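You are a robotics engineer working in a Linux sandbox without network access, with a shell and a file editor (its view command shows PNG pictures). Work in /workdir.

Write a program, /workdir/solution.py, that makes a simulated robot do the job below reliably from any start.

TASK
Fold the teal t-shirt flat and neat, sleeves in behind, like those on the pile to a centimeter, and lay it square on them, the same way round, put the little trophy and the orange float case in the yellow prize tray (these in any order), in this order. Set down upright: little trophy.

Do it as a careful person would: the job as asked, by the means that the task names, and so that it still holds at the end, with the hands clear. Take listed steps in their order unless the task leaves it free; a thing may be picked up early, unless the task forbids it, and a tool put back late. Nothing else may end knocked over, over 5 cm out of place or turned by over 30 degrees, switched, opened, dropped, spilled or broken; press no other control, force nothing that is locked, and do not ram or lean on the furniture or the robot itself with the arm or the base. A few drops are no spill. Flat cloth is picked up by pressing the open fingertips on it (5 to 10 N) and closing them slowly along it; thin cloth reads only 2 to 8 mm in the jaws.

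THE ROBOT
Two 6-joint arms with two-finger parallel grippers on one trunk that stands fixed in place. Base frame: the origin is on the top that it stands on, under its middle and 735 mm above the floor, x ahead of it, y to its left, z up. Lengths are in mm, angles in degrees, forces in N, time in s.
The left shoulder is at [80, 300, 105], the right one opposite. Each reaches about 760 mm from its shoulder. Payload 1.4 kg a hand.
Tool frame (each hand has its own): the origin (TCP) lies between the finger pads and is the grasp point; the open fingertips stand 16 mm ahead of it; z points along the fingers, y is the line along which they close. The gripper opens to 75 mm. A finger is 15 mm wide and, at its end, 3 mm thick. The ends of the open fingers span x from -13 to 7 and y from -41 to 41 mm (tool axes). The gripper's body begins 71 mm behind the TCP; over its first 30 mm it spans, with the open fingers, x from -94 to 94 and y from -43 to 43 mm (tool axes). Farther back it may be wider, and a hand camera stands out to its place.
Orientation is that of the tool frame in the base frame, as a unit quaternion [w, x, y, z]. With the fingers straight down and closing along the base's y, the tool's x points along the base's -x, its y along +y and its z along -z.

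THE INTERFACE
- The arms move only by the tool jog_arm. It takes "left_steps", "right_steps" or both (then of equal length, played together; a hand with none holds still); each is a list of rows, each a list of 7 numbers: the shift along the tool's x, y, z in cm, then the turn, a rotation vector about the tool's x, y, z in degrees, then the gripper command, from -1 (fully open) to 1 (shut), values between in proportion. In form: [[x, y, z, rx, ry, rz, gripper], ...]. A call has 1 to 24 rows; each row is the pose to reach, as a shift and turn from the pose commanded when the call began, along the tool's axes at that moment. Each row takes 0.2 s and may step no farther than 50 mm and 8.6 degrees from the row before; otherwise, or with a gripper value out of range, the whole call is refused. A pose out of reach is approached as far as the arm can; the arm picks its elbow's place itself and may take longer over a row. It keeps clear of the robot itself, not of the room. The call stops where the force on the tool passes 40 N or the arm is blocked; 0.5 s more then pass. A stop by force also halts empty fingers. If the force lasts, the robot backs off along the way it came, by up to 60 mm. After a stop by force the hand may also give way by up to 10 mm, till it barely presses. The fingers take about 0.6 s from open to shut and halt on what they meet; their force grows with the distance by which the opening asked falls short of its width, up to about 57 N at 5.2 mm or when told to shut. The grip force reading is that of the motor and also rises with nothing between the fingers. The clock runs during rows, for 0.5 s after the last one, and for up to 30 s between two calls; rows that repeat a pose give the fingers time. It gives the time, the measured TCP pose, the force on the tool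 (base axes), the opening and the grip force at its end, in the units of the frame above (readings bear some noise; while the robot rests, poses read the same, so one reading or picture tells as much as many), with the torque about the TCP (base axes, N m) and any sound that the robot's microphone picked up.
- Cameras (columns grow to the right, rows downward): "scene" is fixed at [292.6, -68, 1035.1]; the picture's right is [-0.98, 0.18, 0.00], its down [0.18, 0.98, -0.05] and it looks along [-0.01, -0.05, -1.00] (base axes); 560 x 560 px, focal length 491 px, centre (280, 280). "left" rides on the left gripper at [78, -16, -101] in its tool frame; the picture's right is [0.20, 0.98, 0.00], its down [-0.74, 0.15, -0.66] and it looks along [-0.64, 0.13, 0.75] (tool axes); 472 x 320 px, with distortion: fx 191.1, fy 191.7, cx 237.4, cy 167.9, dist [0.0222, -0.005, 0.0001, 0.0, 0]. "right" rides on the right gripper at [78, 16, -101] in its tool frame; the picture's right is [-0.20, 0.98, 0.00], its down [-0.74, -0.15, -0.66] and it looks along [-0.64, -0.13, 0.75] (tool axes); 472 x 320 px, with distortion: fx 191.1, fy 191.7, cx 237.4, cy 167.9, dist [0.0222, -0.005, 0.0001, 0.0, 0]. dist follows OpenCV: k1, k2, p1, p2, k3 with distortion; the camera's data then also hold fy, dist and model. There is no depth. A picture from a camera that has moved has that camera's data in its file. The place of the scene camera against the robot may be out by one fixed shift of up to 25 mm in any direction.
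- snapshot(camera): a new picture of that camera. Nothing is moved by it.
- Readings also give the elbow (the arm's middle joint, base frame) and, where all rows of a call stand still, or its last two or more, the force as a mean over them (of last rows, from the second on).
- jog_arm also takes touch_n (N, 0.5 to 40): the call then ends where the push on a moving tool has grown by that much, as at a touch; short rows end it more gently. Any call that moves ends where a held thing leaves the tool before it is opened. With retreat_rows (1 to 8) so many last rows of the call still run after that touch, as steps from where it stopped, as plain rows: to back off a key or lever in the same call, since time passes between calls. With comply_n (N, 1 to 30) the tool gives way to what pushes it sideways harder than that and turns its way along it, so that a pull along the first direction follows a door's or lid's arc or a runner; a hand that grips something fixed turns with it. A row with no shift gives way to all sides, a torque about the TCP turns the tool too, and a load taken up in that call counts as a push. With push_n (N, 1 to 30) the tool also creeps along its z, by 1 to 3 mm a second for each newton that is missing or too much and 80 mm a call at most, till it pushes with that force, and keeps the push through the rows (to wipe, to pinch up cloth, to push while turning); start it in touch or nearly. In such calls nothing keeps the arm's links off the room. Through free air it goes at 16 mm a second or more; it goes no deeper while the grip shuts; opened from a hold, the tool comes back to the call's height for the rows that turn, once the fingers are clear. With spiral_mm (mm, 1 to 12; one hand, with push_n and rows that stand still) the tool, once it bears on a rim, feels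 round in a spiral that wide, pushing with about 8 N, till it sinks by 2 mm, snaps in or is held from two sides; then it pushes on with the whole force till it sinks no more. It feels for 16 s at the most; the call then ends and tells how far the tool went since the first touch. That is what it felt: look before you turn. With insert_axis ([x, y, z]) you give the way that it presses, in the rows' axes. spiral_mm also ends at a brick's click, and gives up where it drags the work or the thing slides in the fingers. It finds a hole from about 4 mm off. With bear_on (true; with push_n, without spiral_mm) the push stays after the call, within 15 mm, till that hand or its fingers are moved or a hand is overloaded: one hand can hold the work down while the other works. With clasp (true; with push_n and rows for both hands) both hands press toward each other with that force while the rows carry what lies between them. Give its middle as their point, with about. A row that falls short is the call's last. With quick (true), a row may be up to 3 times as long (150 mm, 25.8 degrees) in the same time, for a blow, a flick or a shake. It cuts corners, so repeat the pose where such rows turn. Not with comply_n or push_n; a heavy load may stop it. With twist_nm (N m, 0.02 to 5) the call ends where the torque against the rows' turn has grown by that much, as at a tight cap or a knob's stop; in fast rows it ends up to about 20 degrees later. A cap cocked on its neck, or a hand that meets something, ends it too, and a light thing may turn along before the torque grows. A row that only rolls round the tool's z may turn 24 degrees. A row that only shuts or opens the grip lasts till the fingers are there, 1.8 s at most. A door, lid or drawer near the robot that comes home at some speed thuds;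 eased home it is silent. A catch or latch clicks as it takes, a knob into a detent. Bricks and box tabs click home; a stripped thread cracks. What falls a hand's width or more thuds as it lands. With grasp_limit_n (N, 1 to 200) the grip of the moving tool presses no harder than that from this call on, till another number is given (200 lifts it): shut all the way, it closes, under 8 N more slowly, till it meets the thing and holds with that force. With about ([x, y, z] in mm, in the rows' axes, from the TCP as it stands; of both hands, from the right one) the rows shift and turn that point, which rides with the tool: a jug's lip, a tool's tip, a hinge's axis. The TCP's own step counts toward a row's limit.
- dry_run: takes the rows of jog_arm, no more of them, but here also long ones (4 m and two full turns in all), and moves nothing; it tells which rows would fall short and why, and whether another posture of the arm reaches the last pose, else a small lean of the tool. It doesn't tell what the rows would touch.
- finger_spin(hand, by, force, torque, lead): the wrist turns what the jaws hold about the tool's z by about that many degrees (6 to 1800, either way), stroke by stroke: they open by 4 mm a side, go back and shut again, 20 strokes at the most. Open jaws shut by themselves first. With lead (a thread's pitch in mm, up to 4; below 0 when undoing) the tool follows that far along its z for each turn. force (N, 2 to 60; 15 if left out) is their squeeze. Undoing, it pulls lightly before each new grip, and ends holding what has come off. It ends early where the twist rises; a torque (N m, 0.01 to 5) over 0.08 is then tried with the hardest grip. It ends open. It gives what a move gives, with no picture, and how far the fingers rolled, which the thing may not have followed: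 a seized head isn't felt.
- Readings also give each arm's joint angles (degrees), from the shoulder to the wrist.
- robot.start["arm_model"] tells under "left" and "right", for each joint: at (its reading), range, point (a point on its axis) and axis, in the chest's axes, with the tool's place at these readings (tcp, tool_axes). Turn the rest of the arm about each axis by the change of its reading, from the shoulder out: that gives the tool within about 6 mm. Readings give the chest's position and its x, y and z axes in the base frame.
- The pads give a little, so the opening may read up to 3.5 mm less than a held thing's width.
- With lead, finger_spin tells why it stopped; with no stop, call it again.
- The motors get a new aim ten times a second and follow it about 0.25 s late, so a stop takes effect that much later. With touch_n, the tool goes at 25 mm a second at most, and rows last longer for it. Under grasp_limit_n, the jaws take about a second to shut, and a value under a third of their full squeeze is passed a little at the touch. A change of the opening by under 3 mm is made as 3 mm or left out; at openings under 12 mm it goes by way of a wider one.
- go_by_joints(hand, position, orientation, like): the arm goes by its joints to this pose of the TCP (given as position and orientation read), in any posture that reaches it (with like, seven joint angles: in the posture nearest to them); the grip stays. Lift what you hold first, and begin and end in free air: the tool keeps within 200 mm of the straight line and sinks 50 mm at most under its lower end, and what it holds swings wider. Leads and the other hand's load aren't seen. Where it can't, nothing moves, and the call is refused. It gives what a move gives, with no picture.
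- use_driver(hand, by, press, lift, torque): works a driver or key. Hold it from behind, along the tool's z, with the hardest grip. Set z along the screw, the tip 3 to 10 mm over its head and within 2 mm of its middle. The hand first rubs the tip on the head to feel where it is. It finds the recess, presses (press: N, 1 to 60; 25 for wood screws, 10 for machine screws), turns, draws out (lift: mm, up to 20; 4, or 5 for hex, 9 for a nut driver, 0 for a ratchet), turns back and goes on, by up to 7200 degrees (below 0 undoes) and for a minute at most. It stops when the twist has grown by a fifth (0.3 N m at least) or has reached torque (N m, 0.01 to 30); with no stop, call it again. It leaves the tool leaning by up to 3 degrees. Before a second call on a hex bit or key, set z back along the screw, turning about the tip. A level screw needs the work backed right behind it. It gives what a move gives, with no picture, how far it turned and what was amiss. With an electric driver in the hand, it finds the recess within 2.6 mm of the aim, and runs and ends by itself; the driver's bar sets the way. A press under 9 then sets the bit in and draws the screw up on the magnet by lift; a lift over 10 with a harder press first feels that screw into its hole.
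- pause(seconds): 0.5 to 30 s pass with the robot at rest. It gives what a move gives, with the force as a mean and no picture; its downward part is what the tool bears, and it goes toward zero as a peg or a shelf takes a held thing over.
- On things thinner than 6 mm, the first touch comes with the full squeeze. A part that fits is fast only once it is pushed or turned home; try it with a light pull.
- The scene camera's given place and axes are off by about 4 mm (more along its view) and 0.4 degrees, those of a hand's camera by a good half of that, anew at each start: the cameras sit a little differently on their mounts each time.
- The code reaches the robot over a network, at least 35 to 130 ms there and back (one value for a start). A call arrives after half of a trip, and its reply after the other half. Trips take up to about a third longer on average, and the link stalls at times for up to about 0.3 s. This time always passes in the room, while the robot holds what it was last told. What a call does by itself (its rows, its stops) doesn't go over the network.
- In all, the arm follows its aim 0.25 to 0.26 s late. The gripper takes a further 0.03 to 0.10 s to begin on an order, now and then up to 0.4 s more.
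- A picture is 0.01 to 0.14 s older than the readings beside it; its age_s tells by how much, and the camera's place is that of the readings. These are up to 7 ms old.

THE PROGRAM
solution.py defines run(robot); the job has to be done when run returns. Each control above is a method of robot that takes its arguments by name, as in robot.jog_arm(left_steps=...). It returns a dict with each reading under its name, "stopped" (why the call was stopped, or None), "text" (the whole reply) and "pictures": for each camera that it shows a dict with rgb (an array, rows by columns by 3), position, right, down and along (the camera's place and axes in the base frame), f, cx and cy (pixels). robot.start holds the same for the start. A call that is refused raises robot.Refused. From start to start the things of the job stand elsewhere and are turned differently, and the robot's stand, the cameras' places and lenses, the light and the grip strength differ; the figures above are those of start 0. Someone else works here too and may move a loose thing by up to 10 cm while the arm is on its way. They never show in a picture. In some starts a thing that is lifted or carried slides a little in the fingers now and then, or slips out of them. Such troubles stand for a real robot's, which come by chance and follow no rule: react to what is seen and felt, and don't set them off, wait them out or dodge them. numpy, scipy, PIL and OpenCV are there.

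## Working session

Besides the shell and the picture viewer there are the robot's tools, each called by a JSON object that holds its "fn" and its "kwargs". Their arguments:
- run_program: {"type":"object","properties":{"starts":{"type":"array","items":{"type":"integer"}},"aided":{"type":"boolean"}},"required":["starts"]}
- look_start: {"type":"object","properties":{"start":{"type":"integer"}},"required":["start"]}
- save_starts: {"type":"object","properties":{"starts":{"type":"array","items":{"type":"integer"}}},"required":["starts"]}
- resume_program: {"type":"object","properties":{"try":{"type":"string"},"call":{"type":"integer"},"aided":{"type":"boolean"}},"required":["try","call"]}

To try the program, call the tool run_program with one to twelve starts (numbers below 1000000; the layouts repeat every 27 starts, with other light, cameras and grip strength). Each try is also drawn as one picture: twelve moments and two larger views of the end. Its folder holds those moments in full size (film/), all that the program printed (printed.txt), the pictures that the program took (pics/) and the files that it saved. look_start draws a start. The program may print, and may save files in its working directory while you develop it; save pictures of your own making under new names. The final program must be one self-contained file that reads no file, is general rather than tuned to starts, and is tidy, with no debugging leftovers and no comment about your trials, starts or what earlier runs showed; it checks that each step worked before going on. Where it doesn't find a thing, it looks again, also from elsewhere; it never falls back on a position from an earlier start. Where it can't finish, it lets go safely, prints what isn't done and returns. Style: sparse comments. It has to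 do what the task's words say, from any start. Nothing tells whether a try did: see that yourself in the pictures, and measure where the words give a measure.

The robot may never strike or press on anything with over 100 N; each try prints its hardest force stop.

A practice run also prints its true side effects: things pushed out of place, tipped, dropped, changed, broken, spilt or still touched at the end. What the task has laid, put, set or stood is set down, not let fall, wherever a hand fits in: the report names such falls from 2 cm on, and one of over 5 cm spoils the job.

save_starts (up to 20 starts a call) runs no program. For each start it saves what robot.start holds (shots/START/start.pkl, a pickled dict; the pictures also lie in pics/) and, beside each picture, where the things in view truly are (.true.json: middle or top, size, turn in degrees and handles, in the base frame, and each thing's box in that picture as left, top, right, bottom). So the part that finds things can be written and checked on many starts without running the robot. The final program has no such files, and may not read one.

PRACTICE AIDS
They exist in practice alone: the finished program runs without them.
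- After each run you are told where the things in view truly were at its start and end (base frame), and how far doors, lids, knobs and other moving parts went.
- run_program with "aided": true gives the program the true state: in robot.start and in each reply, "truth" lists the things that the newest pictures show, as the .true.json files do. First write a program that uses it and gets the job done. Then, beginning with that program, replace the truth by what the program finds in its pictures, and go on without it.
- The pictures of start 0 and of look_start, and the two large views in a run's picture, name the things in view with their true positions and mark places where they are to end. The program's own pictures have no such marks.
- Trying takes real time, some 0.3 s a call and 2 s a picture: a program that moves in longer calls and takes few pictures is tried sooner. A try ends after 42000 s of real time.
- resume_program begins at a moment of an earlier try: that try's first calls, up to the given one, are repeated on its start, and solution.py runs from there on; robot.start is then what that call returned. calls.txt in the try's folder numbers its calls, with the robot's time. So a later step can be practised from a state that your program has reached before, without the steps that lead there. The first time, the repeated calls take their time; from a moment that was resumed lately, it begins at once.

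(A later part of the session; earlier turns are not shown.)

View /workdir/dev/m0.png

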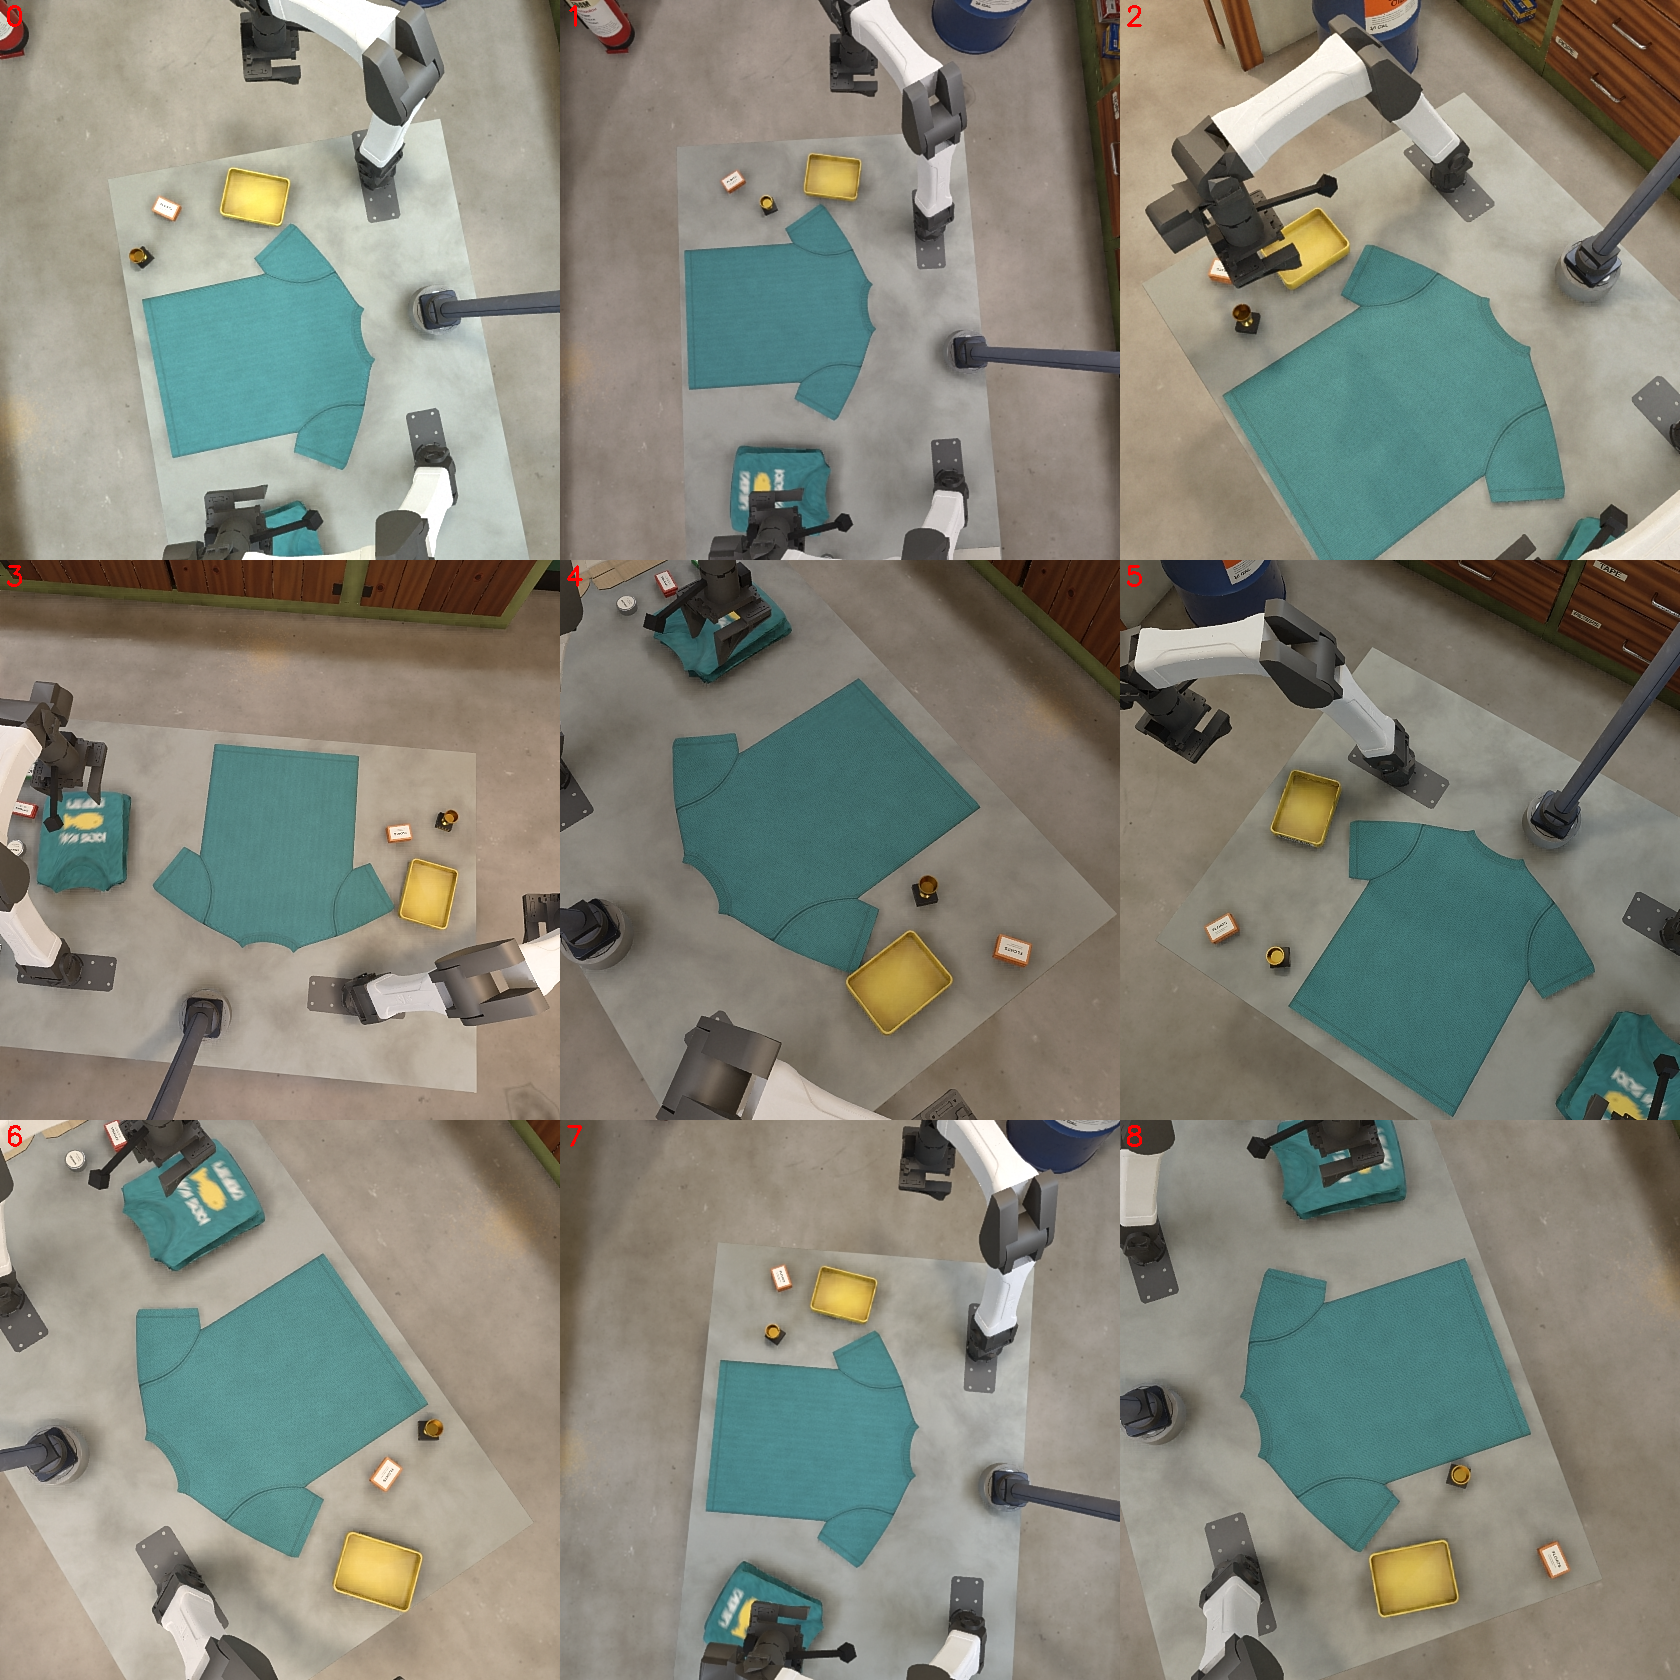

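View /workdir/dev/m1.png

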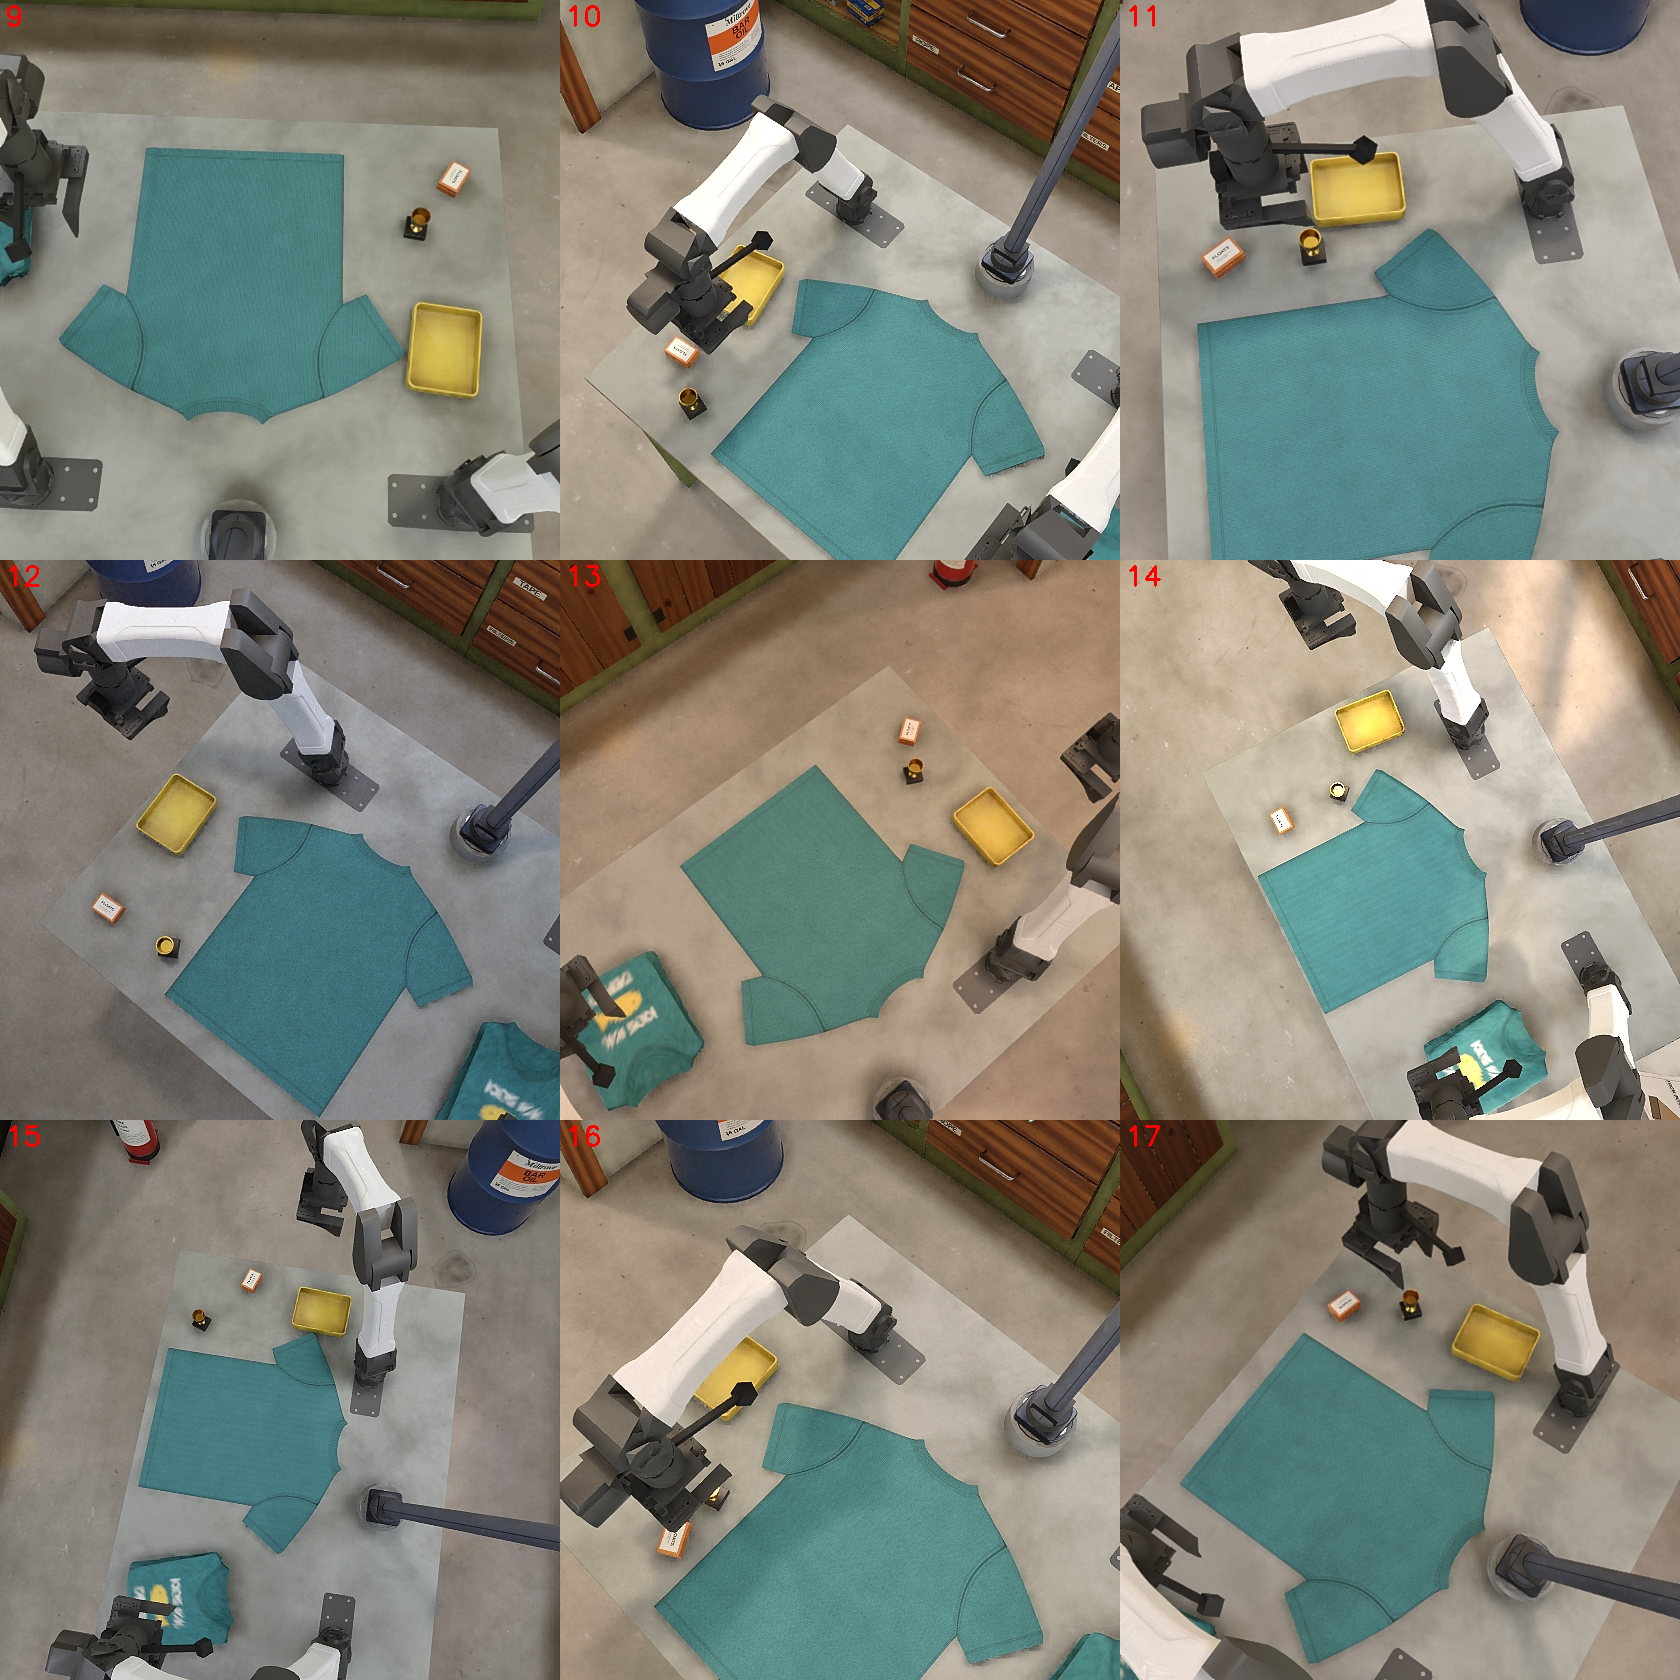

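View /workdir/dev/m2.png

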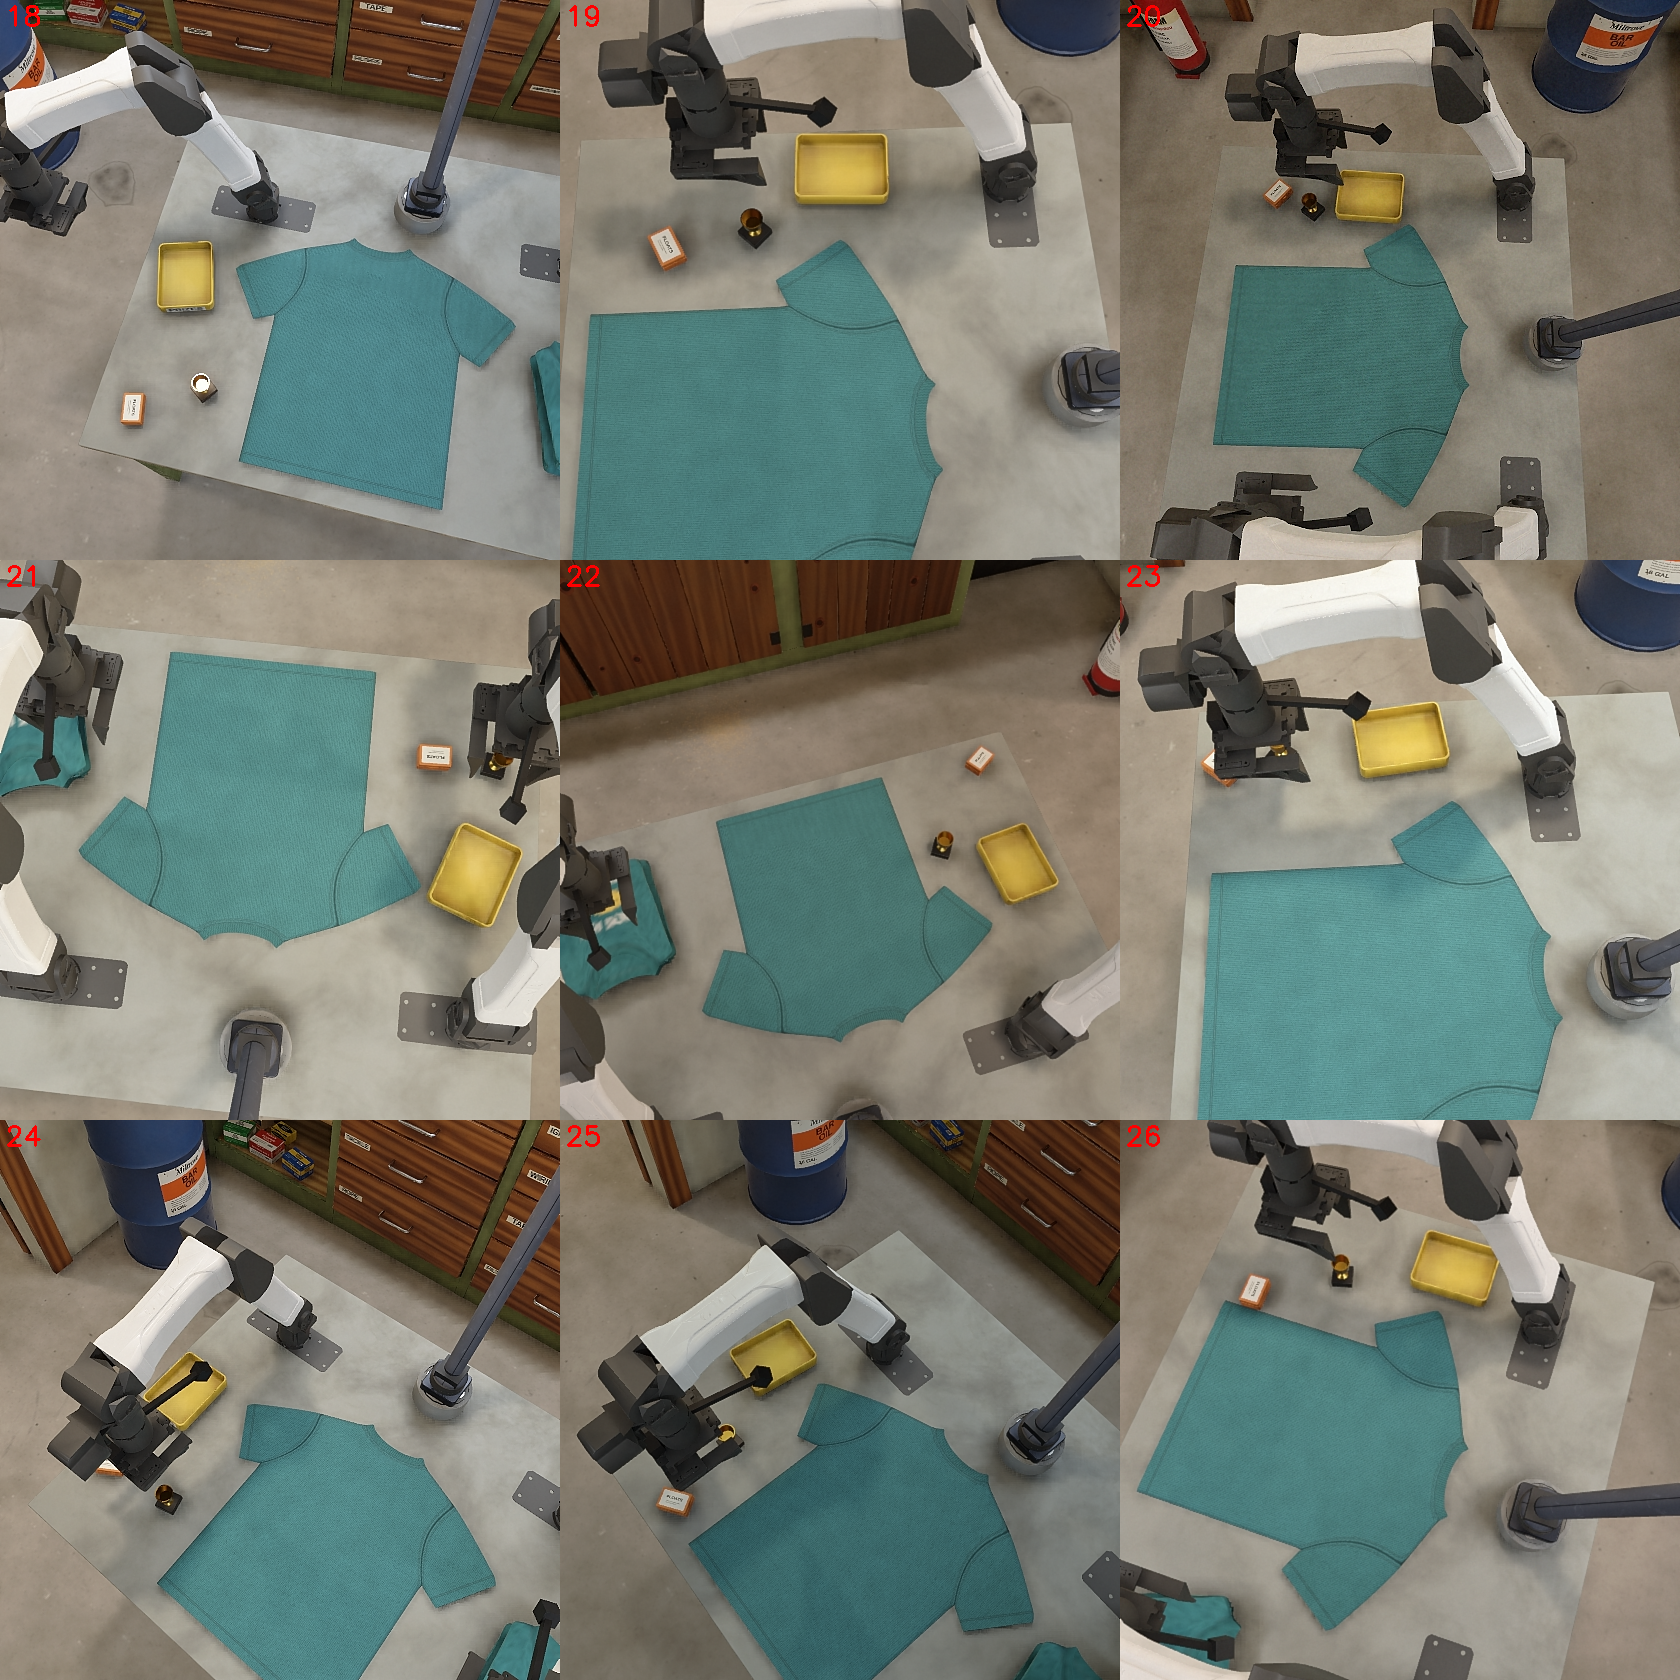

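```bash
cd /workdir; cat > dev/cal0.py <<'E'
import pickle, json, numpy as np, cv2
def proj(p,P):
    P=np.atleast_2d(P)-p['position']
    z=P@p['along']
    return np.stack([p['cx']+p['f']*(P@p['right'])/z,p['cy']+p['f']*(P@p['down'])/z],-1)
def ortho(p,x0,x1,y0,y1,res,z=2):
    xs=np.arange(x1,x0,-res); ys=np.arange(y1,y0,-res)
    X,Y=np.meshgrid(xs,ys,indexing='ij')
    uv=proj(p,np.stack([X.ravel(),Y.ravel(),np.full(X.size,z)],-1)).reshape(X.shape+(2,)).astype(np.float32)
    return cv2.remap(p['rgb'],uv[...,0]-.5,uv[...,1]-.5,cv2.INTER_CUBIC)
ims=[]
for s in [3,9,21,18]:
    st=pickle.load(open(f'shots/{s}/start.pkl','rb'))
    p=st['pictures']['scene']
    im=ortho(p,-80,700,-500,500,1.0)[:,:,::-1].copy()
    th=json.load(open(f'shots/{s}/pics/000_scene.true.json'))['things']
    for t in th:
        if 'neck' in t:
            for c in t['own_corners']+[t['neck']]:
                cv2.circle(im,(int(500-c[1]),int(700-c[0])),3,(0,0,255),1)
    for c in [(0,0),(60,300),(60,-300)]:
        cv2.circle(im,(int(500-c[1]),int(700-c[0])),3,(0,0,255),1)
    ims.append(im)
cv2.imwrite('dev/o.png',np.vstack([np.hstack(ims[:2]),np.hstack(ims[2:])]))
E
python3 dev/cal0.py
```

```text
(no output)
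```

View /workdir/dev/o.png

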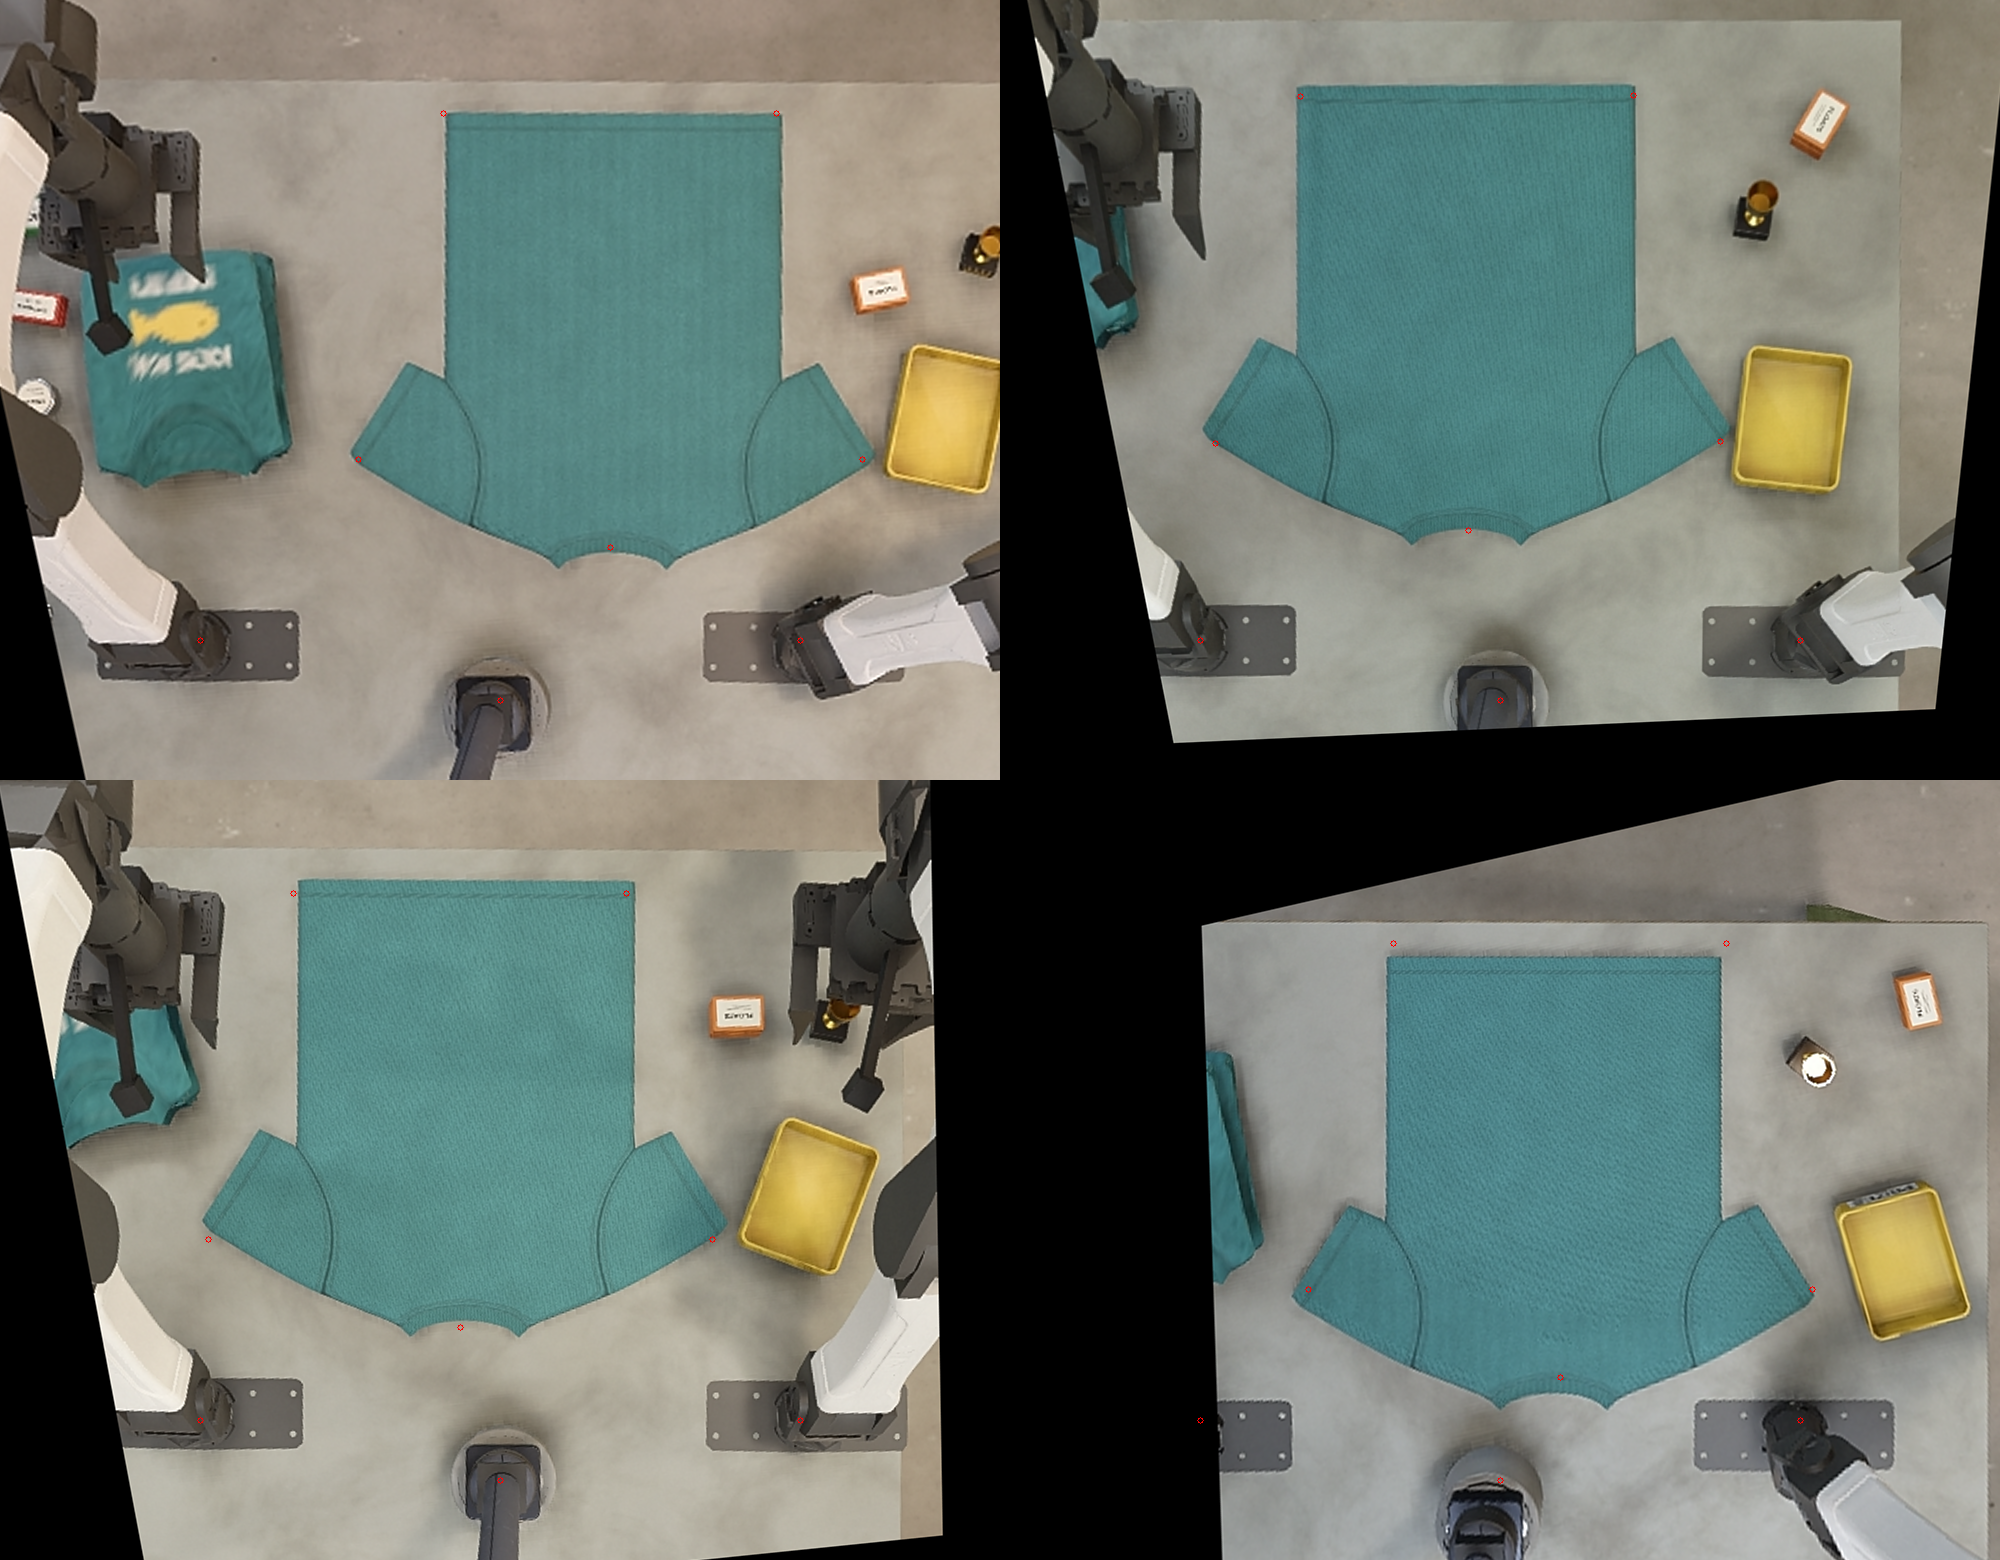

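```bash
cd /workdir; cat > dev/kin.py <<'E'
import numpy as np
from scipy.spatial.transform import Rotation as Rot

DOWN = np.diag([-1.0, 1.0, -1.0])


def rot(axis, deg):
    return Rot.from_rotvec(np.radians(deg) * np.asarray(axis, float)).as_matrix()


def tool_axes(heading, tilt=0.0, roll=0.0):
    """Fingers down, rolled about the vertical, leaning `tilt` toward `heading`."""
    return rot([0, 0, 1], heading) @ rot([0, 1, 0], -tilt) @ rot([0, 0, 1], roll) @ DOWN


def from_quat(q):
    return Rot.from_quat([q[1], q[2], q[3], q[0]]).as_matrix()


def to_quat(R):
    x, y, z, w = Rot.from_matrix(R).as_quat()
    return [float(w), float(x), float(y), float(z)]


class Chain:
    USED = [0, 1, 3, 4, 5, 6]

    def __init__(self, model, chest):
        self.at = np.array(model['at'])[self.USED]
        self.range = np.array(model['range'])[self.USED]
        self.point = np.array(model['point'])[self.USED] + chest
        axis = np.array(model['axis'])[self.USED]
        self.axis = axis / np.linalg.norm(axis, axis=1)[:, None]
        self.tcp = np.array(model['tcp']) + chest
        self.R = Rot.from_matrix(np.array(model['tool_axes']).T).as_matrix()

    def forward(self, q):
        R, t = np.eye(3), np.zeros(3)
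        points, axes = [], []
        for p, a, d in zip(self.point, self.axis, q - self.at):
            points.append(R @ p + t)
            axes.append(R @ a)
            Q = rot(a, d)
            t = R @ (p - Q @ p) + t
            R = R @ Q
        return R @ self.tcp + t, R @ self.R, np.array(points), np.array(axes)

    def inverse(self, p, R, q=None, margin=0):
        if q is None:
            b = self.point[0]
            head = np.degrees(np.arctan2(p[1] - b[1], p[0] - b[0]))
            q = np.array([head * self.axis[0][2], 45, 75, 50, 90, 0.0])
        q = q.copy()
        for _ in range(80):
            pc, Rc, pts, axs = self.forward(q)
            e = np.r_[p - pc, 200 * Rot.from_matrix(R @ Rc.T).as_rotvec()]
            if np.linalg.norm(e) < 0.05:
                break
            J = np.vstack([np.cross(axs, pc - pts).T, 200 * axs.T])
            dq = np.degrees(J.T @ np.linalg.solve(J @ J.T + 100 * np.eye(6), e))
            dq *= min(1, 20 / np.abs(dq).max())
            q = np.clip(q + dq, self.range[:, 0] + margin, self.range[:, 1] - margin)
        return q, np.linalg.norm(e)
E
cat > dev/t1.py <<'E'
import sys; sys.path.insert(0,'dev')
from kin import *
import pickle
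st=pickle.load(open('shots/0/start.pkl','rb'))
np.set_printoptions(precision=1,suppress=True,linewidth=200)
C={h:Chain(st['arm_model'][h],np.array(st['chest position'])) for h in ['left','right']}
for h in C:
    c=C[h]
    q=np.array([0,0,90,90,90,0.])
    p,R,pts,ax=c.forward(q); print(h,p,R,pts,ax,sep='\n')
c=C['left']
for z in [14,60,100,150,200,250,300,400,500]:
    s=''
    for tilt in [-20,-10,0,10,20,30,40,50,60,75,90]:
        ok=[r for r in range(60,800,10) if c.inverse(np.array([60+r,300,z]),tool_axes(0,tilt))[1]<1]
        s+=f' {tilt}:{min(ok)}-{max(ok)}' if ok else f' {tilt}:-'
    print(z,s)
E
time python3 dev/t1.py
```

```text
left
[281.  300.1 188.9]
[[-1.  0.  0.]
 [ 0.  1.  0.]
 [-0.  0. -1.]]
[[ 59.9 300.1  64.2]
 [ 79.9 300.  105.1]
 [ 79.9 300.1 369.2]
 [324.9 300.  429.1]
 [364.4 300.1 355.2]
 [324.9 300.1 319.8]]
[[ 0.  0. -1.]
 [ 0.  1.  0.]
 [ 0.  1. -0.]
 [ 0.  1. -0.]
 [ 1. -0.  0.]
 [-0. -0.  1.]]
right
[ 280.8 -299.8  188.8]
[[-1. -0. -0.]
 [-0.  1. -0.]
 [ 0. -0. -1.]]
[[  59.9 -299.9   64.2]
 [  79.9 -299.9  105.1]
 [  79.9 -299.8  369.1]
 [ 324.9 -299.9  429.2]
 [ 364.4 -299.9  355.1]
 [ 324.9 -299.8  319.9]]
[[ 0.  0.  1.]
 [-0.  1.  0.]
 [-0.  1. -0.]
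 [-0.  1.  0.]
 [-1. -0.  0.]
 [-0. -0. -1.]]
14  -20:60-350 -10:60-410 0:60-460 10:60-510 20:60-550 30:60-600 40:110-640 50:150-680 60:260-710 75:330-750 90:510-770
60  -20:60-310 -10:60-380 0:60-440 10:60-490 20:60-540 30:60-580 40:80-630 50:130-670 60:180-710 75:310-750 90:440-770
100  -20:60-250 -10:60-330 0:60-410 10:60-470 20:60-520 30:60-560 40:60-610 50:100-660 60:150-700 75:220-740 90:340-770
150  -20:- -10:- 0:100-340 10:80-430 20:60-490 30:60-540 40:60-590 50:60-630 60:110-680 75:190-730 90:240-760
200  -20:- -10:- 0:- 10:160-350 20:110-440 30:80-500 40:60-550 50:60-600 60:60-650 75:150-710 90:220-750
250  -20:- -10:- 0:- 10:- 20:200-350 30:130-450 40:90-510 50:60-570 60:60-620 75:60-690 90:180-740
300  -20:- -10:- 0:- 10:- 20:- 30:230-350 40:140-460 50:90-520 60:60-580 75:60-660 90:100-710
400  -20:- -10:- 0:- 10:- 20:- 30:- 40:- 50:260-330 60:130-450 75:60-570 90:60-650
500  -20:- -10:- 0:- 10:- 20:- 30:- 40:- 50:- 60:- 75:170-370 90:60-530
real	1m4.994s
user	1m4.430s
sys	0m0.138s
```

```bash
cd /workdir; cat > dev/mot.py <<'E'
import time, pickle
import cv2
np.set_printoptions(precision=1, suppress=True, linewidth=200)


def grip_for(gap):
    return float(np.clip(1 - 2 * gap / 75.0, -1, 1))


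class Bot:
    def __init__(self, robot):
        self.robot = robot
        self.last = robot.start
        self.p, self.R, self.g = {}, {}, {}
        for h in ('left', 'right'):
            self.p[h], self.R[h] = self.pose(h)
            self.g[h] = -1.0
        self.t0 = time.time()
        self.log = []

    def pose(self, h):
        return np.array(self.last[h + '_position']), from_quat(self.last[h + '_orientation'])

    def note(self, r, hands, tag=''):
        self.last = r
        for h in hands:
            p, R = self.pose(h)
            dr = np.degrees(Rot.from_matrix(R @ self.R[h].T).as_rotvec())
            print(f"{tag} t={r['t']:.1f} w={time.time()-self.t0:.0f} {h} cmd={self.p[h]} d={p-self.p[h]} dr={dr} F={np.array(r[h+'_ft_force'])} gap={r[h+'_finger_gap']} gf={r[h+'_gripper_force']} stop={r['stopped']}")

    def joints_to(self, h, p, R):
        r = self.robot.go_by_joints(hand=h, position=[float(v) for v in p], orientation=to_quat(R))
        self.p[h], self.R[h] = np.array(p, float), R
        self.note(r, [h], 'gbj')

    def play(self, paths, tag='', **kw):
        n = max(len(v) for v in paths.values())
        for a in range(0, n, 24):
            args = {}
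            for h, path in paths.items():
                path = list(path) + [path[-1]] * (n - len(path))
                rows = []
                for p, R, g in path[a:a + 24]:
                    rows.append([*(self.R[h].T @ (p - self.p[h]) / 10), *np.degrees(Rot.from_matrix(self.R[h].T @ R).as_rotvec()), g])
                args[h + '_steps'] = [[float(v) for v in r] for r in rows]
                self.p[h], self.R[h], self.g[h] = p, R, g
            r = self.robot.jog_arm(**args, **kw)
            self.note(r, paths, tag)
            if r['stopped']:
                break
        return r

    def line(self, h, ways, step=40, turn=8, n=None):
        p0, R0, g0 = self.p[h], self.R[h], self.g[h]
        out = []
        for p, R, g in ways:
            p = p0 if p is None else np.array(p, float)
            R = R0 if R is None else R
            g = g0 if g is None else g
            w = Rot.from_matrix(R0.T @ R).as_rotvec()
            k = n or max(1, int(np.ceil(max(np.linalg.norm(p - p0) / step, np.degrees(np.linalg.norm(w)) / turn))))
            for i in range(1, k + 1):
                out.append((p0 + (p - p0) * i / k, R0 @ Rot.from_rotvec(w * i / k).as_matrix(), g0 + (g - g0) * i / k))
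            p0, R0, g0 = p, R, g
        return out

    def go(self, h, p=None, R=None, g=None, step=40, n=None, tag='go', **kw):
        return self.play({h: self.line(h, [(p, R, g)], step, n=n)}, tag, **kw)

    def snap(self, cam):
        r = self.robot.snapshot(camera=cam)
        self.log.append(r)
        pickle.dump(self.log, open('log.pkl', 'wb'))
        print('snap', cam, len(self.log) - 1, f'w={time.time()-self.t0:.0f}')
        return r['pictures'][cam]


def truth(r, name):
    return [t for t in r['truth'] if t['name'] == name]
E
cat > dev/e1.py <<'E'

def run(robot):
    b = Bot(robot)
    print([k for k in robot.start], dir(robot))
    r = b.go('right', n=2)
    print(r['text']); print(r.keys(), r['pictures'].keys())
    b.joints_to('left', [300, 420, 200], tool_axes(20, 30))
    print(b.last['text'])
    R = tool_axes(0, 0)
    b.joints_to('right', [260, -215, 90], R)
    b.snap('scene'); b.snap('right')
    b.go('right', [260, -215, 40], g=grip_for(50))
    for z in [30, 25, 20, 15, 10, 5]:
        b.go('right', [260, -215, z], n=3)
    b.snap('right')
    b.go('right', g=1, n=10)
    b.go('right', n=2)
    b.snap('right'); b.snap('scene')
    b.go('right', [260, -200, 80], step=15)
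    b.snap('right'); b.snap('scene')
    b.go('right', [260, -100, 100], step=15)
    b.snap('scene')
    b.go('right', [260, 10, 40], step=15)
    b.snap('right'); b.snap('scene')
    b.go('right', g=grip_for(40), n=3)
    b.go('right', [260, 10, 110], step=15)
    b.snap('right')
    b.joints_to('right', [250, -420, 200], tool_axes(-30, 30))
    b.snap('scene')
    print(b.log[-1]['text'], b.log[-1].keys())
E
cat dev/kin.py dev/mot.py dev/e1.py > solution.py
```

```text
(no output)
```

{"fn": "run_program", "kwargs": {"starts": [24], "aided": true}}

```text
start 24: the program ran to its end; ended at 34 s after 30 calls; force stops 0; side effects: none; picture: runs/004_start24/film.png
truly, at the start (base frame, mm): teal t-shirt middle [345.0, -10.0, 2.0], its own corners (two of the hem, then the upper outer ends) [[576.0, 157.0, 2.0], [576.0, -176.0, 2.0], [230.0, -262.0, 3.0], [230.0, 242.0, 3.0]], the middle of its top edge [142.0, -10.0, 2.0], 100% lying open; little trophy middle [467.0, -254.0, 26.0], turned 14.0 degrees; derby tray top [292.0, -375.0, 4.0], turned 90.0 degrees; orange float case middle [482.0, -381.0, 11.0], turned 121.0 degrees; folded teal t-shirt middle [367.0, 381.0, 31.0], turned 89.0 degrees; folded teal t-shirt middle [368.0, 379.0, 10.0], turned 86.0 degrees; yellow prize tray middle [292.0, -375.0, 14.0], turned 90.0 degrees; spoon case middle [392.0, 557.0, 8.0], turned 82.0 degrees; jig case middle [482.0, 560.0, 8.0], turned 96.0 degrees; flat box left side middle [399.0, 641.0, 2.0], turned to 0.0 degrees (shut 90.0, open 0.0); flat box left front ear middle [495.0, 641.0, 2.0], turned to -0.0 degrees (shut 90.0, open 0.0)
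truly, at the end (base frame, mm): teal t-shirt middle [340.0, 11.0, 5.0], its own corners (two of the hem, then the upper outer ends) [[565.0, 144.0, 2.0], [564.0, -97.0, 7.0], [241.0, -9.0, 31.0], [221.0, 221.0, 1.0]], the middle of its top edge [141.0, -34.0, 2.0], 75% lying open; little trophy middle [467.0, -254.0, 26.0], turned 14.0 degrees; derby tray top [292.0, -375.0, 4.0], turned 90.0 degrees; orange float case middle [482.0, -381.0, 11.0], turned 121.0 degrees; folded teal t-shirt middle [367.0, 381.0, 31.0], turned 89.0 degrees; yellow prize tray middle [292.0, -375.0, 14.0], turned 90.0 degrees; folded teal t-shirt middle [368.0, 379.0, 10.0], turned 86.0 degrees; spoon case middle [392.0, 557.0, 8.0], turned 82.0 degrees; jig case middle [482.0, 560.0, 8.0], turned 96.0 degrees; flat box left side middle [399.0, 641.0, 2.0], turned to 0.0 degrees (shut 90.0, open 0.0); flat box left front ear middle [495.0, 641.0, 2.0], turned to -0.0 degrees (shut 90.0, open 0.0); flat box middle [399.0, 755.0, 2.0], turned 90.0 degrees; flat box front wall middle [493.0, 755.0, 2.0], turned to -0.0 degrees (shut 90.0, open 0.0); flat box wall top middle [519.0, 755.0, 2.0], turned to -0.0 degrees (shut 90.0, open 0.0)
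truly, parts that move: flat box left side turns from 90 (shut) to 0 (open) degrees: 0 at the start, 0 to 0 on the way, 0 at the end; flat box left front ear turns from 90 (shut) to 0 (open) degrees: -0 at the start, -0 to -0 on the way, -0 at the end; flat box front wall turns from 90 (shut) to 0 (open) degrees: -0 at the start, -0 to -0 on the way, -0 at the end; flat box wall top turns from 90 (shut) to 0 (open) degrees: -0 at the start, -0 to -0 on the way, -0 at the end
gles: [0.3, 26.5, 0.0, 73.6, 81.4, 89.7, 0.3]
right_elbow: [198.1, -299.0, 340.8]
chest position: [0.0, -0.0, 104.9]
chest axes: [[1.0, 0.0001, 0.0], [-0.0001, 1.0, 0.0], [0.0, 0.0, 1.0]]
gbj t=3.4 w=6 right cmd=[ 260. -215.   90.] d=[ 0.4  0.  -0.4] dr=[ 0.2  0.5 -0.1] F=[7.6 0.7 2.8] gap=74.9 gf=0.0 stop=None
snap scene 0 w=7
snap right 1 w=8
go t=4.5 w=9 right cmd=[ 260. -215.   40.] d=[2.2 0.4 1.4] dr=[ 0.2 -0.1 -0.1] F=[ 1.2 -0.1  2.2] gap=50.6 gf=0.1 stop=None
go t=5.7 w=10 right cmd=[ 260. -215.   30.] d=[0.5 0.3 3.2] dr=[ 0.2 -0.1 -0.1] F=[1.  0.2 0.9] gap=50.6 gf=0.1 stop=None
go t=6.8 w=15 right cmd=[ 260. -215.   25.] d=[ 0.2 -0.1  1.4] dr=[ 0.2  0.  -0.1] F=[4.9 1.4 1.4] gap=50.6 gf=0.1 stop=None
go t=8.0 w=43 right cmd=[ 260. -215.   20.] d=[-0.1  0.1  2.1] dr=[ 0.2  0.  -0.1] F=[-3.  -2.2  1.2] gap=50.6 gf=0.1 stop=None
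go t=9.1 w=78 right cmd=[ 260. -215.   15.] d=[-0.1  0.6  4.5] dr=[ 0.2  0.  -0.1] F=[-0.2 -1.6  6.4] gap=50.2 gf=0.1 stop=None
go t=10.3 w=94 right cmd=[ 260. -215.   10.] d=[ 0.3 -0.4  9.2] dr=[ 0.2  0.  -0.2] F=[-0.8  0.6  9.7] gap=50.2 gf=0.1 stop=None
go t=11.4 w=105 right cmd=[ 260. -215.    5.] d=[ 0.2  0.3 13.8] dr=[ 0.2 -0.1  0. ] F=[ 0.9 -0.7 11.8] gap=50.2 gf=0.0 stop=None
snap right 2 w=106
go t=21.2 w=238 right cmd=[ 260. -215.    5.] d=[ 0.3  3.4 12.4] dr=[1.3 0.  0.3] F=[-0.2  0.6 10.4] gap=3.2 gf=23.0 stop=None
go t=22.2 w=259 right cmd=[ 260. -215.    5.] d=[ 0.2  3.4 12.4] dr=[1.3 0.  0.3] F=[ 0.5 -0.3 10.8] gap=3.2 gf=23.7 stop=None
snap right 3 w=261
snap scene 4 w=263
go t=24.1 w=288 right cmd=[ 260. -200.   80.] d=[-1.   2.  -1.6] dr=[0.9 0.7 0. ] F=[ 1.6  0.9 -1.6] gap=3.2 gf=23.2 stop=None
snap right 5 w=289
snap scene 6 w=290
go t=26.1 w=314 right cmd=[ 260. -100.  100.] d=[-1.2  3.3  1.4] dr=[1.  0.5 0.2] F=[-1.7 -2.8 -1.1] gap=3.2 gf=23.3 stop=None
snap scene 7 w=315
go t=28.6 w=339 right cmd=[260.  10.  40.] d=[-3.6 -1.   2.3] dr=[0.3 1.  0.2] F=[-3.  -5.2 -2.1] gap=3.2 gf=23.0 stop=None
snap right 8 w=341
snap scene 9 w=343
go t=30.4 w=372 right cmd=[260.  10.  40.] d=[-1.5 -1.1  1.7] dr=[0.2 0.2 0.2] F=[ 0.5 -0.2  0.2] gap=40.3 gf=0.0 stop=None
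go t=32.0 w=393 right cmd=[260.  10. 110.] d=[-0.3 -0.3 -2.9] dr=[-0.2  0.3  0.1] F=[-6.3 -8.6 -4.6] gap=40.3 gf=0.0 stop=None
snap right 10 w=394
gbj t=33.8 w=397 right cmd=[ 250. -420.  200.] d=[ 1.1 -0.7  0.5] dr=[0.1 0.1 0.2] F=[4.6 0.2 4.1] gap=40.3 gf=0.0 stop=None
snap scene 11 w=398
taken dict_keys(['stopped', 'text', 'taken', 'truth', 'pictures'])
```

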